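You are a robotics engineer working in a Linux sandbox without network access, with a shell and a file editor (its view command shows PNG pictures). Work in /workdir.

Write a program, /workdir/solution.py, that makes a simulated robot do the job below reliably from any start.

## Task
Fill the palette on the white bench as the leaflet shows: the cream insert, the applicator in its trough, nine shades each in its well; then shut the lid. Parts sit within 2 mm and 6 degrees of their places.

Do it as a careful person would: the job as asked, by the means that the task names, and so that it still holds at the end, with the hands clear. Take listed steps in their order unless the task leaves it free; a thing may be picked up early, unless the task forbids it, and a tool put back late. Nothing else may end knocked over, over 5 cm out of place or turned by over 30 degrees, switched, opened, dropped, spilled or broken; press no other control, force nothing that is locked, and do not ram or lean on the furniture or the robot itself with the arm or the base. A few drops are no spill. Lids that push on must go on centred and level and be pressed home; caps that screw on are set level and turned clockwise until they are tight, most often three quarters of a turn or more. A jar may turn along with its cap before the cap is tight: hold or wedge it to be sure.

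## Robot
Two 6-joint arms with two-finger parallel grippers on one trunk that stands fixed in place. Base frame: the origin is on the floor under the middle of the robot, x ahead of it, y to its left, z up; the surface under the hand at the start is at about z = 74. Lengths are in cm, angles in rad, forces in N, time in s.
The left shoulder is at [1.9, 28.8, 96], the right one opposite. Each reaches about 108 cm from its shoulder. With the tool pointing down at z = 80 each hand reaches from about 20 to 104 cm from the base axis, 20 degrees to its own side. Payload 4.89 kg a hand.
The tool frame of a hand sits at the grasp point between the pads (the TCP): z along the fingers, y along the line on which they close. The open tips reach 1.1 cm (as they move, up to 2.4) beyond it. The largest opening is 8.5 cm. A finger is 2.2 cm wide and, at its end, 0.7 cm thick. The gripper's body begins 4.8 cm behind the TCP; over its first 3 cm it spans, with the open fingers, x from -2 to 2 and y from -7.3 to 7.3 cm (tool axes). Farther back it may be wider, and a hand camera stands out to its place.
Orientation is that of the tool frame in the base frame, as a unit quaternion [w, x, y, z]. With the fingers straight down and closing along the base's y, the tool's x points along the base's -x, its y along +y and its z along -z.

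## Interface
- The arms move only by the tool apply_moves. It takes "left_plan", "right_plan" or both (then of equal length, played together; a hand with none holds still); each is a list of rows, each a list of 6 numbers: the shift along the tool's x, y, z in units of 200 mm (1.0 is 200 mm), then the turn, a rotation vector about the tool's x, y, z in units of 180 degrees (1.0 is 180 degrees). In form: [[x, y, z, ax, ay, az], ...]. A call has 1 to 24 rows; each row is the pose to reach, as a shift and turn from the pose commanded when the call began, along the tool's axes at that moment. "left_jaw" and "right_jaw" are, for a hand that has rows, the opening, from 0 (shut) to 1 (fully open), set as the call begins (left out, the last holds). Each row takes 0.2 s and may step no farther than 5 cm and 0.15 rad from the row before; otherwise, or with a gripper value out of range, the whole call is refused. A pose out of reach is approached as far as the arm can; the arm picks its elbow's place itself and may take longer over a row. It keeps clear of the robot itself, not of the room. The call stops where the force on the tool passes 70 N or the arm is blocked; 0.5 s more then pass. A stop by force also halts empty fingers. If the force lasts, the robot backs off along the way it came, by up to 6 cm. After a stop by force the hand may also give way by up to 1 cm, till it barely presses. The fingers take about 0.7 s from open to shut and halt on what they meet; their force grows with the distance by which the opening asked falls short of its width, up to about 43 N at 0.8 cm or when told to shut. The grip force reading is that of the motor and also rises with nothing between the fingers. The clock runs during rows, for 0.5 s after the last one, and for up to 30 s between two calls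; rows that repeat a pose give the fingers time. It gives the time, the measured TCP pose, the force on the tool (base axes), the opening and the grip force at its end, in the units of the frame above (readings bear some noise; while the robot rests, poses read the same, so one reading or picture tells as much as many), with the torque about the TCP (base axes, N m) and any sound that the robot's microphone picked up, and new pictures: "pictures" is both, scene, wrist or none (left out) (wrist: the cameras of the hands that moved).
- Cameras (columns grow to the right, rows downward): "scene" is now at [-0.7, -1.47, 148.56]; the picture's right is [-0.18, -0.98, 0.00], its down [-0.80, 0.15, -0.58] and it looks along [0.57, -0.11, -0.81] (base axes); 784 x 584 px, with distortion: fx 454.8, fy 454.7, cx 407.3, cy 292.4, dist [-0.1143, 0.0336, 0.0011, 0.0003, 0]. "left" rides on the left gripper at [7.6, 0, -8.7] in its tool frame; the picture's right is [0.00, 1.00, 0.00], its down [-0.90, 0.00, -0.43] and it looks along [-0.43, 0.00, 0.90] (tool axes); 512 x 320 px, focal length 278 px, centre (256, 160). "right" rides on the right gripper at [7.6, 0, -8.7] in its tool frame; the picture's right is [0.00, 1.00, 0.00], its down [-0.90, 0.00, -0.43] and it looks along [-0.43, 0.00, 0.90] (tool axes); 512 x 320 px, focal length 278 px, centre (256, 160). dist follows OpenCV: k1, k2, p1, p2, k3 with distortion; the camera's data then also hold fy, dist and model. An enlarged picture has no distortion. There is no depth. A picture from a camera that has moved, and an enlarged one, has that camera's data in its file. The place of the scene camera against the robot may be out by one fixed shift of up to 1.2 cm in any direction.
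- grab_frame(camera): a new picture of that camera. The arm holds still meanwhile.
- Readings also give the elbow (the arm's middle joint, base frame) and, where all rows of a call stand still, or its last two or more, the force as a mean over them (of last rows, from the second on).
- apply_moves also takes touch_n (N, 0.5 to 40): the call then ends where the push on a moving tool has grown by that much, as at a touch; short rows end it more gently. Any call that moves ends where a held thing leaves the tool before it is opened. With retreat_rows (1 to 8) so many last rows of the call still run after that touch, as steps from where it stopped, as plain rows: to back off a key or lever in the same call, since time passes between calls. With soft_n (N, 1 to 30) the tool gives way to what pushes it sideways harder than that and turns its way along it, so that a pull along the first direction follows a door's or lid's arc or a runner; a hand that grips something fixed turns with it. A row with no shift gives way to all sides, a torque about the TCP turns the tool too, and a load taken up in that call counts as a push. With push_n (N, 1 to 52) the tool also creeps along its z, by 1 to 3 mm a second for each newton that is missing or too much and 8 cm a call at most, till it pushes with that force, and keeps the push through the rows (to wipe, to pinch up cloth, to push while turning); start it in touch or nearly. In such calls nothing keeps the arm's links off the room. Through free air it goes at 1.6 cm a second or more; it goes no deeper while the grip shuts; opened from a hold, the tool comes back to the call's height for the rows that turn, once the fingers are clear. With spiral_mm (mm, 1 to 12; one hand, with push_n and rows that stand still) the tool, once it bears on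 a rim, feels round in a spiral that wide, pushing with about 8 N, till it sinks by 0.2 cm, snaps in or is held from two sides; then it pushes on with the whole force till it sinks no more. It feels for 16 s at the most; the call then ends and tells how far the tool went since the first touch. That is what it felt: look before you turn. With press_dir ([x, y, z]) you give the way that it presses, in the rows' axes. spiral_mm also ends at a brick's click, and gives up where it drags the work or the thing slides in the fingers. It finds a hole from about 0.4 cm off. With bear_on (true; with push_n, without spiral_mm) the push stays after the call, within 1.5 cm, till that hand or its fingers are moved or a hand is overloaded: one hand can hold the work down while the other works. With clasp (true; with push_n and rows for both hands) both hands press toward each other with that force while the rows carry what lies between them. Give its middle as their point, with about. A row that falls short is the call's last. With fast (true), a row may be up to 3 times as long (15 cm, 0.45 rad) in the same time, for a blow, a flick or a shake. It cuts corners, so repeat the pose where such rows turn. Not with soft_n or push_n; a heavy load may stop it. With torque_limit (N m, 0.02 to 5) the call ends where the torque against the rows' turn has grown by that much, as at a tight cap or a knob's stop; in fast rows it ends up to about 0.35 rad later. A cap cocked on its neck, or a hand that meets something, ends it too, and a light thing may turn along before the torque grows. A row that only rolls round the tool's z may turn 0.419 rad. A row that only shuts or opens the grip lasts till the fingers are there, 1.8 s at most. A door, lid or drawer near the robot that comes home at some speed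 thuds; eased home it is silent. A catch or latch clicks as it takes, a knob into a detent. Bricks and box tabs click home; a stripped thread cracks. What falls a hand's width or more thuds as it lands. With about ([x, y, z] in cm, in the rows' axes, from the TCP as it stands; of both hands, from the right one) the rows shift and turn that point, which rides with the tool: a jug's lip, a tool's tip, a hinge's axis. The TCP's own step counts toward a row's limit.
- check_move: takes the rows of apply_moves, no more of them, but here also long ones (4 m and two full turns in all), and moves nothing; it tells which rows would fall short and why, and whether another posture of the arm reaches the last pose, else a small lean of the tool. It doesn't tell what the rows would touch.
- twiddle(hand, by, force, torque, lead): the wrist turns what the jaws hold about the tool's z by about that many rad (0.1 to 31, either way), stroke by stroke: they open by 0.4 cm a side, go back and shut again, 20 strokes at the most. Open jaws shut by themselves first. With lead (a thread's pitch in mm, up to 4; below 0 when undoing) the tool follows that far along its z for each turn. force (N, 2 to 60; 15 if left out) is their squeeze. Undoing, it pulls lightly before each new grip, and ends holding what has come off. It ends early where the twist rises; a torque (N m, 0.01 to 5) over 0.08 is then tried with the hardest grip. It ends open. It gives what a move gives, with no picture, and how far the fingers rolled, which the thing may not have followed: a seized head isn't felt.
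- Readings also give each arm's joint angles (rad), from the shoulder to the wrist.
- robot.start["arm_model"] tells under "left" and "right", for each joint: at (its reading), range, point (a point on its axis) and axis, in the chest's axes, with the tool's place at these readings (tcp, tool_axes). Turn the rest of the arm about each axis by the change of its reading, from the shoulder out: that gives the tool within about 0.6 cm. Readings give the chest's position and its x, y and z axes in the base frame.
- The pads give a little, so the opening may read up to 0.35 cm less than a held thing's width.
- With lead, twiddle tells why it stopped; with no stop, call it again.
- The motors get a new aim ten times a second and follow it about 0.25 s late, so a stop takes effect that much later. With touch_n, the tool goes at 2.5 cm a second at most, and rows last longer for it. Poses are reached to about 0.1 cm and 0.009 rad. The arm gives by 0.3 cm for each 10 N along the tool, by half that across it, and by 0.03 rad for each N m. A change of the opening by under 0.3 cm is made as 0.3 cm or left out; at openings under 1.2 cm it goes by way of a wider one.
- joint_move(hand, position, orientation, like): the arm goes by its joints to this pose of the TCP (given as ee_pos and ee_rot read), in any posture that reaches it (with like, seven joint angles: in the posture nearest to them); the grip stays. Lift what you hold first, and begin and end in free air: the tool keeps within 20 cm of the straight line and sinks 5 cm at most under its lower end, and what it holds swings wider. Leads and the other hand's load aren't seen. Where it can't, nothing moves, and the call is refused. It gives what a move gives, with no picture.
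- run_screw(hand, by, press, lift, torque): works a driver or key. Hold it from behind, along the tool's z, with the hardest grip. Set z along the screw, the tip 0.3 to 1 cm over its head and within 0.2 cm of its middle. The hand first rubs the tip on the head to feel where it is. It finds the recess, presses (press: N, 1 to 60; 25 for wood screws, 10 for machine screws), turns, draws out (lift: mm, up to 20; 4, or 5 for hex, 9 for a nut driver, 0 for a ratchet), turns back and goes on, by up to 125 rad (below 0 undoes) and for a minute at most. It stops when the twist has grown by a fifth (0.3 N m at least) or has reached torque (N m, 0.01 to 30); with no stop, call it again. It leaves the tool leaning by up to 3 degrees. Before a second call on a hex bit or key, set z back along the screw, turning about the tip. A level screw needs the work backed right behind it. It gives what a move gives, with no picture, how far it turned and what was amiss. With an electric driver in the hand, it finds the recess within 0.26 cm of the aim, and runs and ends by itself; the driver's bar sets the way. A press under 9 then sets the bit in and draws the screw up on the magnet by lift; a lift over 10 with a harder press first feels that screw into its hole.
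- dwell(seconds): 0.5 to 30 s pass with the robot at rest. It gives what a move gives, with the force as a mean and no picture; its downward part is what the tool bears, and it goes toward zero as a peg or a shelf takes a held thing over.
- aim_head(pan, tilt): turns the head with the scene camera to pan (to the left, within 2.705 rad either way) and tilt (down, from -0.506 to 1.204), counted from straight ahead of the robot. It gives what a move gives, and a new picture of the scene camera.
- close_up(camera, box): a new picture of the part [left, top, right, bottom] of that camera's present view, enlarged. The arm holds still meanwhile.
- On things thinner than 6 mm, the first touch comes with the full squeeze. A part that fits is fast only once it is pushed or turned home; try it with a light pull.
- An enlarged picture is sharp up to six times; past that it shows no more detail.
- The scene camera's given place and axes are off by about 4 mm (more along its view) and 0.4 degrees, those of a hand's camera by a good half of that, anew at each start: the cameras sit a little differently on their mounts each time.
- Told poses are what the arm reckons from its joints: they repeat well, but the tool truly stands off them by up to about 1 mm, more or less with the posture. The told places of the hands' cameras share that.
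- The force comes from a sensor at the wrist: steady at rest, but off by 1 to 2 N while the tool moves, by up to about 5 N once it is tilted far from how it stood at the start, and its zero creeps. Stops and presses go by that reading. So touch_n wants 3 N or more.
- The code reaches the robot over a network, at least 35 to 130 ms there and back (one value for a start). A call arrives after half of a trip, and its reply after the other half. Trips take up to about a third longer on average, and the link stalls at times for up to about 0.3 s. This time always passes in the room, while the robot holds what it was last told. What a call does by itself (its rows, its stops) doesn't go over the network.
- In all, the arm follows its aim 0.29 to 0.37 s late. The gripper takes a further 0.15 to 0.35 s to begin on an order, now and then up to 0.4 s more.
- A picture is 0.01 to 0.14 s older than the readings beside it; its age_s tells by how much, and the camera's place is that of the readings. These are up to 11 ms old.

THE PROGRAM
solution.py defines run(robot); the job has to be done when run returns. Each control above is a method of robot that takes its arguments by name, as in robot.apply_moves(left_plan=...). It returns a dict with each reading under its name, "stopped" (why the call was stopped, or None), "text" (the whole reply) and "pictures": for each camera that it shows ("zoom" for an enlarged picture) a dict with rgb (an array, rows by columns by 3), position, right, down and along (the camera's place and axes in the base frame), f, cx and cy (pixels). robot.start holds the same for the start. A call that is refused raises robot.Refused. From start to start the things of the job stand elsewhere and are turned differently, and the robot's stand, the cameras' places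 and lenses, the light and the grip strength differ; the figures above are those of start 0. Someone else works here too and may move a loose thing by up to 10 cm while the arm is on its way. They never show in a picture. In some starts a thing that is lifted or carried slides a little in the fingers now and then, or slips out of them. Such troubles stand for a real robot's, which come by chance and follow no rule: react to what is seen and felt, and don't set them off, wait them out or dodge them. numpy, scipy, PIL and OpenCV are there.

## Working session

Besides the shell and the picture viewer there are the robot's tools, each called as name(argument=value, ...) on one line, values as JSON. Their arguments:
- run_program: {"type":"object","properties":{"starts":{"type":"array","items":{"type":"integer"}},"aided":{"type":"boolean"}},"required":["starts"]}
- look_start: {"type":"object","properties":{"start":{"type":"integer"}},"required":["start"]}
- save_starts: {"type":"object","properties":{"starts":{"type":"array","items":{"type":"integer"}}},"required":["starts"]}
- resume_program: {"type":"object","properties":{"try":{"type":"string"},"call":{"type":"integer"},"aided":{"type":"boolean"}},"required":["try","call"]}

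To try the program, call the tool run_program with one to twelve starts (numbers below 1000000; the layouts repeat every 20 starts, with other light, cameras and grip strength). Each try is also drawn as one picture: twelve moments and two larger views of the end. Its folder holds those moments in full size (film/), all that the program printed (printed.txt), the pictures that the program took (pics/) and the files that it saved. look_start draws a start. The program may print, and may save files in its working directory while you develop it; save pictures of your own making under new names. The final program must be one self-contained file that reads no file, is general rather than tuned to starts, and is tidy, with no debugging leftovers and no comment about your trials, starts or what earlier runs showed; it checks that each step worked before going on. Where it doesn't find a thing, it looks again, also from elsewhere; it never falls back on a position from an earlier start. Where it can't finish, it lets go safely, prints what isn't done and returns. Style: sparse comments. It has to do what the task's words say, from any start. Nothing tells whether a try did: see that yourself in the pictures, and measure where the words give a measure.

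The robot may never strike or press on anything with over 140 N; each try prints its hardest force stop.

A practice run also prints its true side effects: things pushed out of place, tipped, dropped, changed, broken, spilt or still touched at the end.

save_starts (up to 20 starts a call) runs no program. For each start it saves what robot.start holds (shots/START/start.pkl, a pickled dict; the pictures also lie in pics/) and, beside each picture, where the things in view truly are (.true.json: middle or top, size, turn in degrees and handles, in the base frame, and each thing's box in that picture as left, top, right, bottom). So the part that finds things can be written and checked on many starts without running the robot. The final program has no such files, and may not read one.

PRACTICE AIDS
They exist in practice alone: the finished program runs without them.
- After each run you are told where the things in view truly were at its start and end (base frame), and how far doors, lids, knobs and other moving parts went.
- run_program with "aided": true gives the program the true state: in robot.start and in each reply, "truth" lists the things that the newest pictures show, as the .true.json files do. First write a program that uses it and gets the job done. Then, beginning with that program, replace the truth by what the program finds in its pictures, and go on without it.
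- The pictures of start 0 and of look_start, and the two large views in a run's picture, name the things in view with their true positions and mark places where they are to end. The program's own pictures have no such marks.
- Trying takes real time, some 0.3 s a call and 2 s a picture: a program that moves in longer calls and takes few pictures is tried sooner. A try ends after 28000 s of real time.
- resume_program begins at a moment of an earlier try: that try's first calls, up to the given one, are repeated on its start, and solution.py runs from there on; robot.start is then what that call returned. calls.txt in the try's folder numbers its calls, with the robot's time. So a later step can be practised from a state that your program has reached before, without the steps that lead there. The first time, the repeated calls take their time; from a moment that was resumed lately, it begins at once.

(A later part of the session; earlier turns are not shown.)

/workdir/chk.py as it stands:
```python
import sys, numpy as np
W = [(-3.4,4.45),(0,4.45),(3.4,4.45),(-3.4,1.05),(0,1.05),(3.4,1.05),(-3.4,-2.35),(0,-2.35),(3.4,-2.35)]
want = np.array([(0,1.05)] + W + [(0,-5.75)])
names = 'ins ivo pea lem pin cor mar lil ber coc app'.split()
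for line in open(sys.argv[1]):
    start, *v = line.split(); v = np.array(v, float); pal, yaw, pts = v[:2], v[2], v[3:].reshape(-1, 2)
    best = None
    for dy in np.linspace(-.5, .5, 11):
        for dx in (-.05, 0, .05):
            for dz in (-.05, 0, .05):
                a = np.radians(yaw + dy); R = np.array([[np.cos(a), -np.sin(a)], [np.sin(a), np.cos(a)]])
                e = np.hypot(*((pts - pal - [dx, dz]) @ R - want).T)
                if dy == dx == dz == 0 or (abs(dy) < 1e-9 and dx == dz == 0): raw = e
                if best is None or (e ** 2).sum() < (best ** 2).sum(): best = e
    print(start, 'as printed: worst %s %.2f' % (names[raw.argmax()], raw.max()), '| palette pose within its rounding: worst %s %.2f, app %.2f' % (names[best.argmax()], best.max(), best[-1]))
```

run_program(starts=[300,301,302,303,304,305,306,307,308,309])

```text
start 300: the program ran to its end; ended at 1038 s after 609 calls; force stops 0; side effects: none; picture: runs/071_start300/film.png
truly, at the start (base frame, cm): papaya palette middle [48.0, -8.4, 74.6], turned -127.0 degrees; nine well insert middle [59.8, -35.2, 75.4], turned -90.0 degrees; square ivory matte pan middle [42.1, 27.3, 75.5], turned -85.0 degrees; round peach metallic pan middle [50.4, -35.1, 75.5], turned -90.0 degrees; square lemon shimmer pan middle [44.5, -28.3, 75.5], turned -90.0 degrees; square pink metallic pan middle [49.2, 14.2, 75.5], turned -85.0 degrees; round coral red matte pan middle [42.7, 20.5, 75.5], turned -85.0 degrees; square marigold satin pan middle [44.4, -41.9, 75.5], turned -90.0 degrees; square lilac matte pan middle [48.1, 27.8, 75.5], turned -85.0 degrees; round berry glitter pan middle [50.5, -28.3, 75.5], turned -90.0 degrees; round cocoa satin pan middle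 [43.2, 13.8, 75.5], turned -85.0 degrees; sponge applicator middle [58.3, 21.8, 75.6], turned -175.0 degrees; square lagoon matte pan middle [50.4, -41.9, 75.5], turned -90.0 degrees; right eyeshadow tray middle [54.0, -35.2, 74.6], turned -90.0 degrees; round cobalt metallic pan middle [44.4, -35.1, 75.5], turned -90.0 degrees; papaya palette lid middle [58.4, -16.1, 79.7], turned to 140.0 degrees (shut 0.0, open 140.0)
truly, at the end (base frame, cm): papaya palette middle [48.2, -8.3, 74.6], turned -127.0 degrees; nine well insert middle [49.0, -9.0, 74.9], turned 144.0 degrees; square ivory matte pan middle [53.6, -8.3, 74.9], turned -126.0 degrees; round peach metallic pan middle [51.7, -10.9, 74.9], turned -127.0 degrees; square lemon shimmer pan middle [49.7, -13.6, 74.9], turned -127.0 degrees; square pink metallic pan middle [51.0, -6.3, 74.9], turned -126.0 degrees; round coral red matte pan middle [49.1, -9.0, 74.9], turned -124.0 degrees; square marigold satin pan middle [47.0, -11.6, 74.9], turned -126.0 degrees; square lilac matte pan middle [48.3, -4.2, 74.9], turned -126.0 degrees; round berry glitter pan middle [46.2, -6.9, 74.9], turned -128.0 degrees; round cocoa satin pan middle [44.2, -9.6, 74.9], turned -124.0 degrees; sponge applicator middle [43.5, -4.9, 74.7], turned -36.0 degrees; square lagoon matte pan middle [50.4, -41.9, 75.5], turned -90.0 degrees; right eyeshadow tray middle [54.0, -35.2, 74.6], turned -90.0 degrees; round cobalt metallic pan middle [44.4, -35.1, 75.5], turned -90.0 degrees
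truly, parts that move: papaya palette lid turns from 0 (shut) to 140 (open) degrees: 140 at the start, -0 to 140 on the way, -0 at the end

start 301: the program ran to its end; ended at 1065 s after 607 calls; force stops 0; side effects: none; picture: runs/071_start301/film.png
truly, at the start (base frame, cm): papaya palette middle [42.5, -9.0, 74.6], turned -174.0 degrees; nine well insert middle [56.2, -34.3, 75.4], turned -86.0 degrees; square ivory matte pan middle [44.3, 30.7, 75.5], turned -95.0 degrees; round peach metallic pan middle [46.8, -35.0, 75.5], turned -86.0 degrees; square lemon shimmer pan middle [40.4, -28.6, 75.5], turned -86.0 degrees; square pink metallic pan middle [49.2, 16.7, 75.5], turned -95.0 degrees; round coral red matte pan middle [43.8, 24.0, 75.5], turned -95.0 degrees; square marigold satin pan middle [41.3, -42.1, 75.5], turned -86.0 degrees; square lilac matte pan middle [50.3, 30.3, 75.5], turned -95.0 degrees; round cocoa satin pan middle [43.2, 17.2, 75.5], turned -95.0 degrees; sponge applicator middle [59.4, 22.7, 75.6], turned 175.0 degrees; square lagoon matte pan middle [47.3, -41.7, 75.5], turned -86.0 degrees; right eyeshadow tray middle [50.4, -34.7, 74.6], turned -86.0 degrees; round cobalt metallic pan middle [40.8, -35.4, 75.5], turned -86.0 degrees; square fern shimmer pan middle [49.7, 23.5, 75.5], turned -95.0 degrees; left eyeshadow tray middle [53.3, 23.2, 74.8], turned -95.0 degrees
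truly, at the end (base frame, cm): papaya palette middle [42.9, -4.9, 74.6], turned -168.0 degrees; nine well insert middle [43.1, -5.9, 74.9], turned -168.0 degrees; square ivory matte pan middle [47.1, -8.4, 74.9], turned -78.0 degrees; round peach metallic pan middle [43.8, -9.2, 74.9], turned -78.0 degrees; square lemon shimmer pan middle [40.4, -10.0, 74.9], turned -168.0 degrees; square pink metallic pan middle [46.4, -5.2, 74.9], turned -78.0 degrees; round coral red matte pan middle [43.1, -6.0, 74.9], turned -82.0 degrees; square marigold satin pan middle [39.7, -6.6, 74.9], turned -78.0 degrees; square lilac matte pan middle [45.6, -1.8, 74.9], turned -78.0 degrees; round berry glitter pan middle [42.4, -2.6, 74.9], turned -166.0 degrees; round cocoa satin pan middle [39.1, -3.3, 74.9], turned -78.0 degrees; sponge applicator middle [41.7, 0.7, 74.7], turned 101.0 degrees; square lagoon matte pan middle [47.3, -41.7, 75.5], turned -86.0 degrees; right eyeshadow tray middle [50.4, -34.7, 74.6], turned -86.0 degrees; round cobalt metallic pan middle [40.8, -35.4, 75.5], turned -86.0 degrees; square fern shimmer pan middle [49.8, 23.5, 75.5], turned -95.0 degrees
truly, parts that move: papaya palette lid turns from 0 (shut) to 140 (open) degrees: 140 at the start, -0 to 140 on the way, -0 at the end

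start 302: the program ran to its end; ended at 823 s after 475 calls; force stops 0; side effects: none; picture: runs/071_start302/film.png
truly, at the start (base frame, cm): papaya palette middle [70.0, -5.7, 74.6], turned -154.0 degrees; nine well insert middle [73.2, -32.1, 75.4], turned -83.0 degrees; square ivory matte pan middle [56.4, 29.0, 75.5], turned -83.0 degrees; round peach metallic pan middle [63.8, -33.3, 75.5], turned -83.0 degrees; square lemon shimmer pan middle [57.0, -27.3, 75.5], turned -83.0 degrees; square pink metallic pan middle [64.1, 16.2, 75.5], turned -83.0 degrees; round coral red matte pan middle [57.3, 22.2, 75.5], turned -83.0 degrees; square marigold satin pan middle [58.7, -40.8, 75.5], turned -83.0 degrees; square lilac matte pan middle [62.4, 29.7, 75.5], turned -83.0 degrees; round berry glitter pan middle [63.0, -26.5, 75.5], turned -83.0 degrees; round cocoa satin pan middle [58.1, 15.5, 75.5], turned -83.0 degrees; sponge applicator middle [72.8, 24.1, 75.6], turned -173.0 degrees; square lagoon matte pan middle [64.7, -40.0, 75.5], turned -83.0 degrees; round cobalt metallic pan middle [57.9, -34.0, 75.5], turned -83.0 degrees; right eyeshadow tray middle [67.4, -32.8, 74.6], turned -83.0 degrees; papaya palette lid middle [75.7, -17.3, 79.7], turned to 140.0 degrees (shut 0.0, open 140.0)
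truly, at the end (base frame, cm): papaya palette middle [69.9, -5.6, 74.6], turned -154.0 degrees; nine well insert middle [70.3, -6.5, 74.9], turned -154.0 degrees; square ivory matte pan middle [74.9, -7.9, 74.9], turned -64.0 degrees; round peach metallic pan middle [71.8, -9.6, 74.9], turned -59.0 degrees; square lemon shimmer pan middle [68.7, -11.0, 74.9], turned -64.0 degrees; square pink metallic pan middle [73.3, -5.0, 74.9], turned -64.0 degrees; round coral red matte pan middle [70.3, -6.4, 74.9], turned -57.0 degrees; square marigold satin pan middle [67.2, -8.0, 74.9], turned -64.0 degrees; square lilac matte pan middle [71.8, -2.0, 74.9], turned -64.0 degrees; round berry glitter pan middle [68.8, -3.5, 74.9], turned -57.0 degrees; round cocoa satin pan middle [65.7, -5.0, 74.9], turned -57.0 degrees; sponge applicator middle [67.4, -0.5, 74.7], turned -63.0 degrees; square lagoon matte pan middle [64.7, -40.0, 75.5], turned -83.0 degrees; round cobalt metallic pan middle [57.9, -34.0, 75.5], turned -83.0 degrees; right eyeshadow tray middle [67.4, -32.8, 74.6], turned -83.0 degrees
truly, parts that move: papaya palette lid turns from 0 (shut) to 140 (open) degrees: 140 at the start, -0 to 140 on the way, -0 at the end

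start 303: the program ran to its end; ended at 1030 s after 565 calls; force stops 0; side effects: none; picture: runs/071_start303/film.png
truly, at the start (base frame, cm): papaya palette middle [50.3, -0.7, 74.6], turned -12.0 degrees; nine well insert middle [59.7, -25.4, 75.4], turned -91.0 degrees; square ivory matte pan middle [46.8, 33.6, 75.5], turned -81.0 degrees; round peach metallic pan middle [50.3, -25.3, 75.5], turned -91.0 degrees; square lemon shimmer pan middle [44.4, -18.4, 75.5], turned -91.0 degrees; square pink metallic pan middle [54.7, 21.1, 75.5], turned -81.0 degrees; round coral red matte pan middle [47.8, 26.9, 75.5], turned -81.0 degrees; square marigold satin pan middle [44.3, -32.0, 75.5], turned -91.0 degrees; square lilac matte pan middle [52.7, 34.5, 75.5], turned -81.0 degrees; round berry glitter pan middle [50.4, -18.5, 75.5], turned -91.0 degrees; round cocoa satin pan middle [48.8, 20.2, 75.5], turned -81.0 degrees; sponge applicator middle [63.3, 29.2, 75.6], turned -171.0 degrees; papaya palette lid middle [52.9, 12.0, 79.7], turned to 140.0 degrees (shut 0.0, open 140.0); square fern shimmer pan middle [53.7, 27.8, 75.5], turned -81.0 degrees; left eyeshadow tray middle [57.3, 28.3, 74.8], turned -81.0 degrees; square lagoon matte pan middle [50.3, -32.1, 75.5], turned -91.0 degrees
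truly, at the end (base frame, cm): papaya palette middle [50.1, -2.4, 74.6], turned -13.0 degrees; nine well insert middle [50.4, -1.3, 74.9], turned 167.0 degrees; square ivory matte pan middle [47.8, 2.9, 74.9], turned -103.0 degrees; round peach metallic pan middle [51.1, 2.0, 74.9], turned -103.0 degrees; square lemon shimmer pan middle [54.4, 1.2, 74.9], turned -104.0 degrees; square pink metallic pan middle [47.0, -0.5, 74.9], turned -14.0 degrees; round coral red matte pan middle [50.3, -1.3, 74.9], turned -95.0 degrees; square marigold satin pan middle [53.7, -2.1, 74.9], turned -104.0 degrees; square lilac matte pan middle [46.2, -3.9, 74.9], turned -103.0 degrees; round berry glitter pan middle [49.5, -4.6, 74.9], turned -103.0 degrees; round cocoa satin pan middle [52.8, -5.3, 74.9], turned -33.0 degrees; sponge applicator middle [48.8, -8.0, 74.7], turned -103.0 degrees; square lagoon matte pan middle [50.3, -32.1, 75.5], turned -91.0 degrees; square fern shimmer pan middle [53.8, 27.8, 75.5], turned -81.0 degrees; left eyeshadow tray middle [57.4, 28.3, 74.8], turned -81.0 degrees; right eyeshadow tray middle [53.9, -25.3, 74.6], turned -91.0 degrees
truly, parts that move: papaya palette lid turns from 0 (shut) to 140 (open) degrees: 140 at the start, -0 to 140 on the way, -0 at the end

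start 304: the program ran to its end; ended at 856 s after 510 calls; force stops 0; side effects: none; picture: runs/071_start304/film.png
truly, at the start (base frame, cm): papaya palette middle [47.7, -8.7, 74.6], turned -90.0 degrees; nine well insert middle [62.4, -33.0, 75.4], turned -81.0 degrees; square ivory matte pan middle [43.3, 24.1, 75.5], turned -79.0 degrees; round peach metallic pan middle [53.1, -34.5, 75.5], turned -81.0 degrees; square lemon shimmer pan middle [46.1, -28.8, 75.5], turned -81.0 degrees; square pink metallic pan middle [51.8, 12.0, 75.5], turned -79.0 degrees; round coral red matte pan middle [44.6, 17.5, 75.5], turned -79.0 degrees; square marigold satin pan middle [48.3, -42.2, 75.5], turned -81.0 degrees; square lilac matte pan middle [49.2, 25.3, 75.5], turned -79.0 degrees; round berry glitter pan middle [52.0, -27.8, 75.5], turned -81.0 degrees; round cocoa satin pan middle [45.9, 10.8, 75.5], turned -79.0 degrees; sponge applicator middle [60.0, 20.5, 75.6], turned -169.0 degrees; square lagoon matte pan middle [54.3, -41.2, 75.5], turned -81.0 degrees; right eyeshadow tray middle [56.7, -33.9, 74.6], turned -81.0 degrees; round cobalt metallic pan middle [47.2, -35.5, 75.5], turned -81.0 degrees; left eyeshadow tray middle [54.0, 19.3, 74.8], turned -79.0 degrees
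truly, at the end (base frame, cm): papaya palette middle [47.7, -8.7, 74.6], turned -91.0 degrees; nine well insert middle [48.7, -8.7, 74.9], turned 0.0 degrees; square ivory matte pan middle [52.1, -5.4, 74.9], turned 0.0 degrees; round peach metallic pan middle [52.1, -8.7, 74.9], turned -80.0 degrees; square lemon shimmer pan middle [52.2, -12.1, 74.9], turned -90.0 degrees; square pink metallic pan middle [48.8, -5.3, 74.9], turned -89.0 degrees; round coral red matte pan middle [48.7, -8.7, 74.9], turned -78.0 degrees; square marigold satin pan middle [48.6, -12.2, 74.9], turned -90.0 degrees; square lilac matte pan middle [45.3, -5.3, 74.9], turned -90.0 degrees; round berry glitter pan middle [45.3, -8.7, 74.9], turned -74.0 degrees; round cocoa satin pan middle [45.3, -12.2, 74.9], turned -79.0 degrees; sponge applicator middle [41.9, -8.7, 74.7], turned -1.0 degrees; square lagoon matte pan middle [54.3, -41.2, 75.5], turned -81.0 degrees; round cobalt metallic pan middle [47.2, -35.5, 75.5], turned -81.0 degrees; right eyeshadow tray middle [56.7, -33.9, 74.6], turned -81.0 degrees
truly, parts that move: papaya palette lid turns from 0 (shut) to 140 (open) degrees: 140 at the start, -0 to 140 on the way, -0 at the end

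start 305: the program ran to its end; ended at 1358 s after 751 calls; force stops 0; side effects: none; picture: runs/071_start305/film.png
truly, at the start (base frame, cm): papaya palette middle [65.7, -12.9, 74.6], turned 71.0 degrees; nine well insert middle [66.3, -40.0, 75.4], turned -99.0 degrees; square ivory matte pan middle [50.5, 22.4, 75.5], turned -95.0 degrees; round peach metallic pan middle [57.0, -38.6, 75.5], turned -99.0 degrees; square lemon shimmer pan middle [52.1, -31.0, 75.5], turned -99.0 degrees; square pink metallic pan middle [55.3, 8.3, 75.5], turned -95.0 degrees; round coral red matte pan middle [49.9, 15.6, 75.5], turned -95.0 degrees; square marigold satin pan middle [50.1, -44.4, 75.5], turned -99.0 degrees; square lilac matte pan middle [56.4, 21.9, 75.5], turned -95.0 degrees; round berry glitter pan middle [58.0, -31.9, 75.5], turned -99.0 degrees; round cocoa satin pan middle [49.4, 8.8, 75.5], turned -95.0 degrees; sponge applicator middle [65.5, 14.3, 75.6], turned 175.0 degrees; round cobalt metallic pan middle [51.1, -37.7, 75.5], turned -99.0 degrees; square lagoon matte pan middle [56.0, -45.3, 75.5], turned -99.0 degrees; right eyeshadow tray middle [60.6, -39.1, 74.6], turned -99.0 degrees; papaya palette lid middle [53.4, -8.8, 79.7], turned to 140.0 degrees (shut 0.0, open 140.0)
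truly, at the end (base frame, cm): papaya palette middle [65.4, -12.4, 74.6], turned 69.0 degrees; nine well insert middle [64.4, -12.0, 74.9], turned 159.0 degrees; square ivory matte pan middle [60.0, -14.0, 74.9], turned -111.0 degrees; round peach metallic pan middle [61.2, -10.8, 74.9], turned -118.0 degrees; square lemon shimmer pan middle [62.4, -7.5, 74.9], turned -111.0 degrees; square pink metallic pan middle [63.2, -15.2, 74.9], turned -111.0 degrees; round coral red matte pan middle [64.5, -11.9, 74.9], turned -114.0 degrees; square marigold satin pan middle [65.6, -8.9, 74.9], turned -111.0 degrees; square lilac matte pan middle [66.5, -16.3, 74.9], turned -111.0 degrees; round berry glitter pan middle [67.6, -13.1, 74.9], turned -117.0 degrees; round cocoa satin pan middle [68.9, -10.0, 74.9], turned -114.0 degrees; sponge applicator middle [70.8, -14.5, 74.7], turned 159.0 degrees; square lagoon matte pan middle [56.0, -45.3, 75.5], turned -99.0 degrees; round cobalt metallic pan middle [51.1, -37.7, 75.5], turned -99.0 degrees; right eyeshadow tray middle [60.6, -39.1, 74.6], turned -99.0 degrees
truly, parts that move: papaya palette lid turns from 0 (shut) to 140 (open) degrees: 140 at the start, -0 to 140 on the way, -0 at the end

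start 306: the program ran to its end; ended at 938 s after 573 calls; force stops 0; side effects: none; picture: runs/071_start306/film.png
truly, at the start (base frame, cm): papaya palette middle [50.5, -3.1, 74.6], turned -86.0 degrees; nine well insert middle [54.7, -32.6, 75.4], turned -85.0 degrees; square ivory matte pan middle [39.5, 29.1, 75.5], turned -89.0 degrees; round peach metallic pan middle [45.4, -33.4, 75.5], turned -85.0 degrees; square lemon shimmer pan middle [38.8, -27.1, 75.5], turned -85.0 degrees; square pink metallic pan middle [45.7, 15.7, 75.5], turned -89.0 degrees; round coral red matte pan middle [39.6, 22.3, 75.5], turned -89.0 degrees; square marigold satin pan middle [40.0, -40.7, 75.5], turned -85.0 degrees; square lilac matte pan middle [45.5, 29.3, 75.5], turned -89.0 degrees; round berry glitter pan middle [44.8, -26.6, 75.5], turned -85.0 degrees; round cocoa satin pan middle [39.7, 15.5, 75.5], turned -89.0 degrees; sponge applicator middle [55.3, 22.6, 75.6], turned -179.0 degrees; right eyeshadow tray middle [49.0, -33.1, 74.6], turned -85.0 degrees; square lagoon matte pan middle [46.0, -40.1, 75.5], turned -85.0 degrees; round cobalt metallic pan middle [39.4, -33.9, 75.5], turned -85.0 degrees; papaya palette lid middle [63.4, -2.2, 79.7], turned to 140.0 degrees (shut 0.0, open 140.0)
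truly, at the end (base frame, cm): papaya palette middle [50.5, -3.0, 74.6], turned -89.0 degrees; nine well insert middle [51.5, -3.0, 74.9], turned 1.0 degrees; square ivory matte pan middle [54.9, 0.4, 74.9], turned 1.0 degrees; round peach metallic pan middle [54.9, -2.9, 74.9], turned -84.0 degrees; square lemon shimmer pan middle [55.0, -6.2, 74.9], turned -89.0 degrees; square pink metallic pan middle [51.4, 0.4, 74.9], turned -89.0 degrees; round coral red matte pan middle [51.6, -3.0, 74.9], turned -89.0 degrees; square marigold satin pan middle [51.6, -6.4, 74.9], turned -89.0 degrees; square lilac matte pan middle [48.1, 0.3, 74.9], turned -89.0 degrees; round berry glitter pan middle [48.1, -3.1, 74.9], turned -87.0 degrees; round cocoa satin pan middle [48.1, -6.4, 74.9], turned -89.0 degrees; sponge applicator middle [44.8, -3.2, 74.7], turned -178.0 degrees; square lagoon matte pan middle [46.0, -40.1, 75.5], turned -85.0 degrees; right eyeshadow tray middle [49.0, -33.1, 74.6], turned -85.0 degrees; round cobalt metallic pan middle [39.4, -33.9, 75.5], turned -85.0 degrees
truly, parts that move: papaya palette lid turns from 0 (shut) to 140 (open) degrees: 140 at the start, -0 to 140 on the way, -0 at the end

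start 307: the program ran to its end; ended at 853 s after 502 calls; force stops 0; side effects: none; picture: runs/071_start307/film.png
truly, at the start (base frame, cm): papaya palette middle [58.0, -12.7, 74.6], turned 60.0 degrees; nine well insert middle [62.4, -41.8, 75.4], turned -102.0 degrees; square ivory matte pan middle [48.1, 26.9, 75.5], turned -104.0 degrees; round peach metallic pan middle [53.3, -39.8, 75.5], turned -102.0 degrees; square lemon shimmer pan middle [48.9, -31.9, 75.5], turned -102.0 degrees; square pink metallic pan middle [50.6, 12.2, 75.5], turned -104.0 degrees; round coral red matte pan middle [46.4, 20.3, 75.5], turned -104.0 degrees; square marigold satin pan middle [45.9, -45.2, 75.5], turned -102.0 degrees; square lilac matte pan middle [53.9, 25.4, 75.5], turned -104.0 degrees; round berry glitter pan middle [54.7, -33.2, 75.5], turned -102.0 degrees; round cocoa satin pan middle [44.8, 13.7, 75.5], turned -104.0 degrees; sponge applicator middle [61.7, 16.5, 75.6], turned 166.0 degrees; square lagoon matte pan middle [51.8, -46.5, 75.5], turned -102.0 degrees; right eyeshadow tray middle [56.8, -40.6, 74.6], turned -102.0 degrees; round cobalt metallic pan middle [47.4, -38.5, 75.5], turned -102.0 degrees; papaya palette lid middle [46.8, -6.2, 79.7], turned to 140.0 degrees (shut 0.0, open 140.0)
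truly, at the end (base frame, cm): papaya palette middle [58.1, -12.8, 74.6], turned 59.0 degrees; nine well insert middle [57.1, -12.3, 74.9], turned 149.0 degrees; square ivory matte pan middle [52.5, -13.5, 74.9], turned -121.0 degrees; round peach metallic pan middle [54.2, -10.5, 74.9], turned -135.0 degrees; square lemon shimmer pan middle [55.9, -7.6, 74.9], turned -121.0 degrees; square pink metallic pan middle [55.4, -15.1, 74.9], turned -120.0 degrees; round coral red matte pan middle [57.1, -12.3, 74.9], turned -139.0 degrees; square marigold satin pan middle [58.8, -9.3, 74.9], turned -120.0 degrees; square lilac matte pan middle [58.3, -16.9, 74.9], turned -121.0 degrees; round berry glitter pan middle [60.1, -14.0, 74.9], turned -134.0 degrees; round cocoa satin pan middle [61.7, -11.2, 74.9], turned -138.0 degrees; sponge applicator middle [62.9, -15.8, 74.7], turned 150.0 degrees; square lagoon matte pan middle [51.8, -46.5, 75.5], turned -102.0 degrees; round cobalt metallic pan middle [47.4, -38.5, 75.5], turned -102.0 degrees; right eyeshadow tray middle [56.8, -40.6, 74.6], turned -102.0 degrees
truly, parts that move: papaya palette lid turns from 0 (shut) to 140 (open) degrees: 140 at the start, -0 to 140 on the way, -0 at the end

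start 308: the program ran to its end; ended at 799 s after 465 calls; force stops 0; side effects: none; picture: runs/071_start308/film.png
truly, at the start (base frame, cm): papaya palette middle [67.5, 3.2, 74.6], turned -116.0 degrees; nine well insert middle [73.6, -25.1, 75.4], turned -90.0 degrees; square ivory matte pan middle [55.1, 38.5, 75.5], turned -96.0 degrees; round peach metallic pan middle [64.2, -25.1, 75.5], turned -90.0 degrees; square lemon shimmer pan middle [58.2, -18.4, 75.5], turned -90.0 degrees; square pink metallic pan middle [59.7, 24.3, 75.5], turned -96.0 degrees; round coral red matte pan middle [54.4, 31.7, 75.5], turned -96.0 degrees; square marigold satin pan middle [58.2, -32.0, 75.5], turned -90.0 degrees; square lilac matte pan middle [61.1, 37.8, 75.5], turned -96.0 degrees; round berry glitter pan middle [64.2, -18.3, 75.5], turned -90.0 degrees; round cocoa satin pan middle [53.7, 24.9, 75.5], turned -96.0 degrees; sponge applicator middle [70.0, 30.1, 75.6], turned 174.0 degrees; square fern shimmer pan middle [60.4, 31.1, 75.5], turned -96.0 degrees; round cobalt metallic pan middle [58.2, -25.2, 75.5], turned -90.0 degrees; left eyeshadow tray middle [64.0, 30.7, 74.8], turned -96.0 degrees; square lagoon matte pan middle [64.2, -31.9, 75.5], turned -90.0 degrees
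truly, at the end (base frame, cm): papaya palette middle [67.4, 3.3, 74.6], turned -116.0 degrees; nine well insert middle [68.3, 2.8, 74.9], turned -26.0 degrees; square ivory matte pan middle [72.8, 4.4, 74.9], turned 154.0 degrees; round peach metallic pan middle [71.3, 1.4, 74.9], turned -116.0 degrees; square lemon shimmer pan middle [69.8, -1.8, 74.9], turned -116.0 degrees; square pink metallic pan middle [69.7, 5.9, 74.9], turned -115.0 degrees; round coral red matte pan middle [68.4, 2.9, 74.9], turned -116.0 degrees; square marigold satin pan middle [66.8, -0.2, 74.9], turned -117.0 degrees; square lilac matte pan middle [66.8, 7.4, 74.9], turned -116.0 degrees; round berry glitter pan middle [65.2, 4.4, 74.9], turned -116.0 degrees; round cocoa satin pan middle [63.7, 1.2, 74.9], turned -122.0 degrees; sponge applicator middle [62.2, 5.8, 74.7], turned 154.0 degrees; square fern shimmer pan middle [60.4, 31.1, 75.5], turned -96.0 degrees; square lagoon matte pan middle [64.2, -31.9, 75.5], turned -90.0 degrees; left eyeshadow tray middle [64.0, 30.7, 74.8], turned -96.0 degrees; round cobalt metallic pan middle [58.2, -25.2, 75.5], turned -90.0 degrees
truly, parts that move: papaya palette lid turns from 0 (shut) to 140 (open) degrees: 140 at the start, -0 to 140 on the way, -0 at the end

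start 309: the program ran to its end; ended at 917 s after 538 calls; force stops 0; side effects: none; picture: runs/071_start309/film.png
truly, at the start (base frame, cm): papaya palette middle [52.7, -10.2, 74.6], turned -13.0 degrees; nine well insert middle [62.1, -35.3, 75.4], turned -92.0 degrees; square ivory matte pan middle [45.5, 22.1, 75.5], turned -88.0 degrees; round peach metallic pan middle [52.7, -35.1, 75.5], turned -92.0 degrees; square lemon shimmer pan middle [46.9, -28.1, 75.5], turned -92.0 degrees; square pink metallic pan middle [52.0, 8.7, 75.5], turned -88.0 degrees; round coral red matte pan middle [45.7, 15.3, 75.5], turned -88.0 degrees; square marigold satin pan middle [46.5, -41.7, 75.5], turned -92.0 degrees; square lilac matte pan middle [51.5, 22.3, 75.5], turned -88.0 degrees; round berry glitter pan middle [52.9, -28.3, 75.5], turned -92.0 degrees; round cocoa satin pan middle [46.0, 8.5, 75.5], turned -88.0 degrees; sponge applicator middle [61.4, 15.9, 75.6], turned -178.0 degrees; papaya palette lid middle [55.5, 2.5, 79.7], turned to 140.0 degrees (shut 0.0, open 140.0); round cobalt metallic pan middle [46.7, -34.9, 75.5], turned -92.0 degrees; square lagoon matte pan middle [52.5, -41.9, 75.5], turned -92.0 degrees; right eyeshadow tray middle [56.3, -35.2, 74.6], turned -92.0 degrees
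truly, at the end (base frame, cm): papaya palette middle [51.4, -13.2, 74.6], turned -7.0 degrees; nine well insert middle [51.5, -12.1, 74.9], turned 173.0 degrees; square ivory matte pan middle [48.6, -8.5, 74.9], turned -97.0 degrees; round peach metallic pan middle [51.9, -8.7, 74.9], turned -96.0 degrees; square lemon shimmer pan middle [55.3, -9.2, 74.9], turned -96.0 degrees; square pink metallic pan middle [48.1, -11.7, 74.9], turned -7.0 degrees; round coral red matte pan middle [51.5, -12.1, 74.9], turned -96.0 degrees; square marigold satin pan middle [54.9, -12.6, 74.9], turned -97.0 degrees; square lilac matte pan middle [47.7, -15.1, 74.9], turned -97.0 degrees; round berry glitter pan middle [51.1, -15.5, 74.9], turned -97.0 degrees; round cocoa satin pan middle [54.5, -15.9, 74.9], turned -64.0 degrees; sponge applicator middle [50.6, -18.9, 74.7], turned -97.0 degrees; square lagoon matte pan middle [52.5, -41.9, 75.5], turned -92.0 degrees; round cobalt metallic pan middle [46.7, -34.9, 75.5], turned -92.0 degrees; right eyeshadow tray middle [56.3, -35.2, 74.6], turned -92.0 degrees
truly, parts that move: papaya palette lid turns from 0 (shut) to 140 (open) degrees: 140 at the start, -0 to 140 on the way, -0 at the end
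```

```bash
cd /workdir && cat > r071.txt <<'EOF'
300 48.2 -8.3 -127 49.0 -9.0 53.6 -8.3 51.7 -10.9 49.7 -13.6 51.0 -6.3 49.1 -9.0 47.0 -11.6 48.3 -4.2 46.2 -6.9 44.2 -9.6 43.5 -4.9
301 42.9 -4.9 -168 43.1 -5.9 47.1 -8.4 43.8 -9.2 40.4 -10.0 46.4 -5.2 43.1 -6.0 39.7 -6.6 45.6 -1.8 42.4 -2.6 39.1 -3.3 41.7 0.7
302 69.9 -5.6 -154 70.3 -6.5 74.9 -7.9 71.8 -9.6 68.7 -11.0 73.3 -5.0 70.3 -6.4 67.2 -8.0 71.8 -2.0 68.8 -3.5 65.7 -5.0 67.4 -0.5
303 50.1 -2.4 -13 50.4 -1.3 47.8 2.9 51.1 2.0 54.4 1.2 47.0 -0.5 50.3 -1.3 53.7 -2.1 46.2 -3.9 49.5 -4.6 52.8 -5.3 48.8 -8.0
304 47.7 -8.7 -91 48.7 -8.7 52.1 -5.4 52.1 -8.7 52.2 -12.1 48.8 -5.3 48.7 -8.7 48.6 -12.2 45.3 -5.3 45.3 -8.7 45.3 -12.2 41.9 -8.7
305 65.4 -12.4 69 64.4 -12.0 60.0 -14.0 61.2 -10.8 62.4 -7.5 63.2 -15.2 64.5 -11.9 65.6 -8.9 66.5 -16.3 67.6 -13.1 68.9 -10.0 70.8 -14.5
306 50.5 -3.0 -89 51.5 -3.0 54.9 0.4 54.9 -2.9 55.0 -6.2 51.4 0.4 51.6 -3.0 51.6 -6.4 48.1 0.3 48.1 -3.1 48.1 -6.4 44.8 -3.2
307 58.1 -12.8 59 57.1 -12.3 52.5 -13.5 54.2 -10.5 55.9 -7.6 55.4 -15.1 57.1 -12.3 58.8 -9.3 58.3 -16.9 60.1 -14.0 61.7 -11.2 62.9 -15.8
308 67.4 3.3 -116 68.3 2.8 72.8 4.4 71.3 1.4 69.8 -1.8 69.7 5.9 68.4 2.9 66.8 -0.2 66.8 7.4 65.2 4.4 63.7 1.2 62.2 5.8
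309 51.4 -13.2 -7 51.5 -12.1 48.6 -8.5 51.9 -8.7 55.3 -9.2 48.1 -11.7 51.5 -12.1 54.9 -12.6 47.7 -15.1 51.1 -15.5 54.5 -15.9 50.6 -18.9
EOF
python3 chk.py r071.txt; wc -c runs/071_*/printed.txt | tail -11; ls runs/071_start305; for s in 300 301 302 303 304 305 306 307 308 309; do echo -n "$s: "; grep -ciE "left the tool|slipped|thud|dropped" runs/071_start$s/calls.txt; done; head -5 runs/071_start305/calls.txt | cut -c1-200
```

```text
300 as printed: worst ivo 0.20 | palette pose within its rounding: worst ivo 0.16, app 0.05
301 as printed: worst lil 0.17 | palette pose within its rounding: worst ivo 0.13, app 0.07
302 as printed: worst ivo 0.21 | palette pose within its rounding: worst app 0.14, app 0.14
303 as printed: worst ivo 0.20 | palette pose within its rounding: worst ivo 0.14, app 0.05
304 as printed: worst coc 0.14 | palette pose within its rounding: worst lem 0.14, app 0.05
305 as printed: worst lil 0.17 | palette pose within its rounding: worst lil 0.12, app 0.12
306 as printed: worst lem 0.12 | palette pose within its rounding: worst coc 0.14, app 0.08
307 as printed: worst coc 0.20 | palette pose within its rounding: worst coc 0.16, app 0.11
308 as printed: worst lem 0.14 | palette pose within its rounding: worst cor 0.12, app 0.03
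309 as printed: worst ivo 0.14 | palette pose within its rounding: worst ivo 0.15, app 0.04
0 runs/071_start300/printed.txt
0 runs/071_start301/printed.txt
0 runs/071_start302/printed.txt
0 runs/071_start303/printed.txt
0 runs/071_start304/printed.txt
0 runs/071_start305/printed.txt
0 runs/071_start306/printed.txt
0 runs/071_start307/printed.txt
0 runs/071_start308/printed.txt
0 runs/071_start309/printed.txt
0 total
calls.txt
film
film.png
pics
printed.txt
solution.py
300: 0
301: 0
302: 0
303: 0
304: 0
305: 0
306: 0
307: 0
308: 0
309: 0
1 0.1 s grab_frame
2 0.2 s grab_frame
3 3.2 s apply_moves
4 5.1 s apply_moves
5 6.4 s aim_head
```

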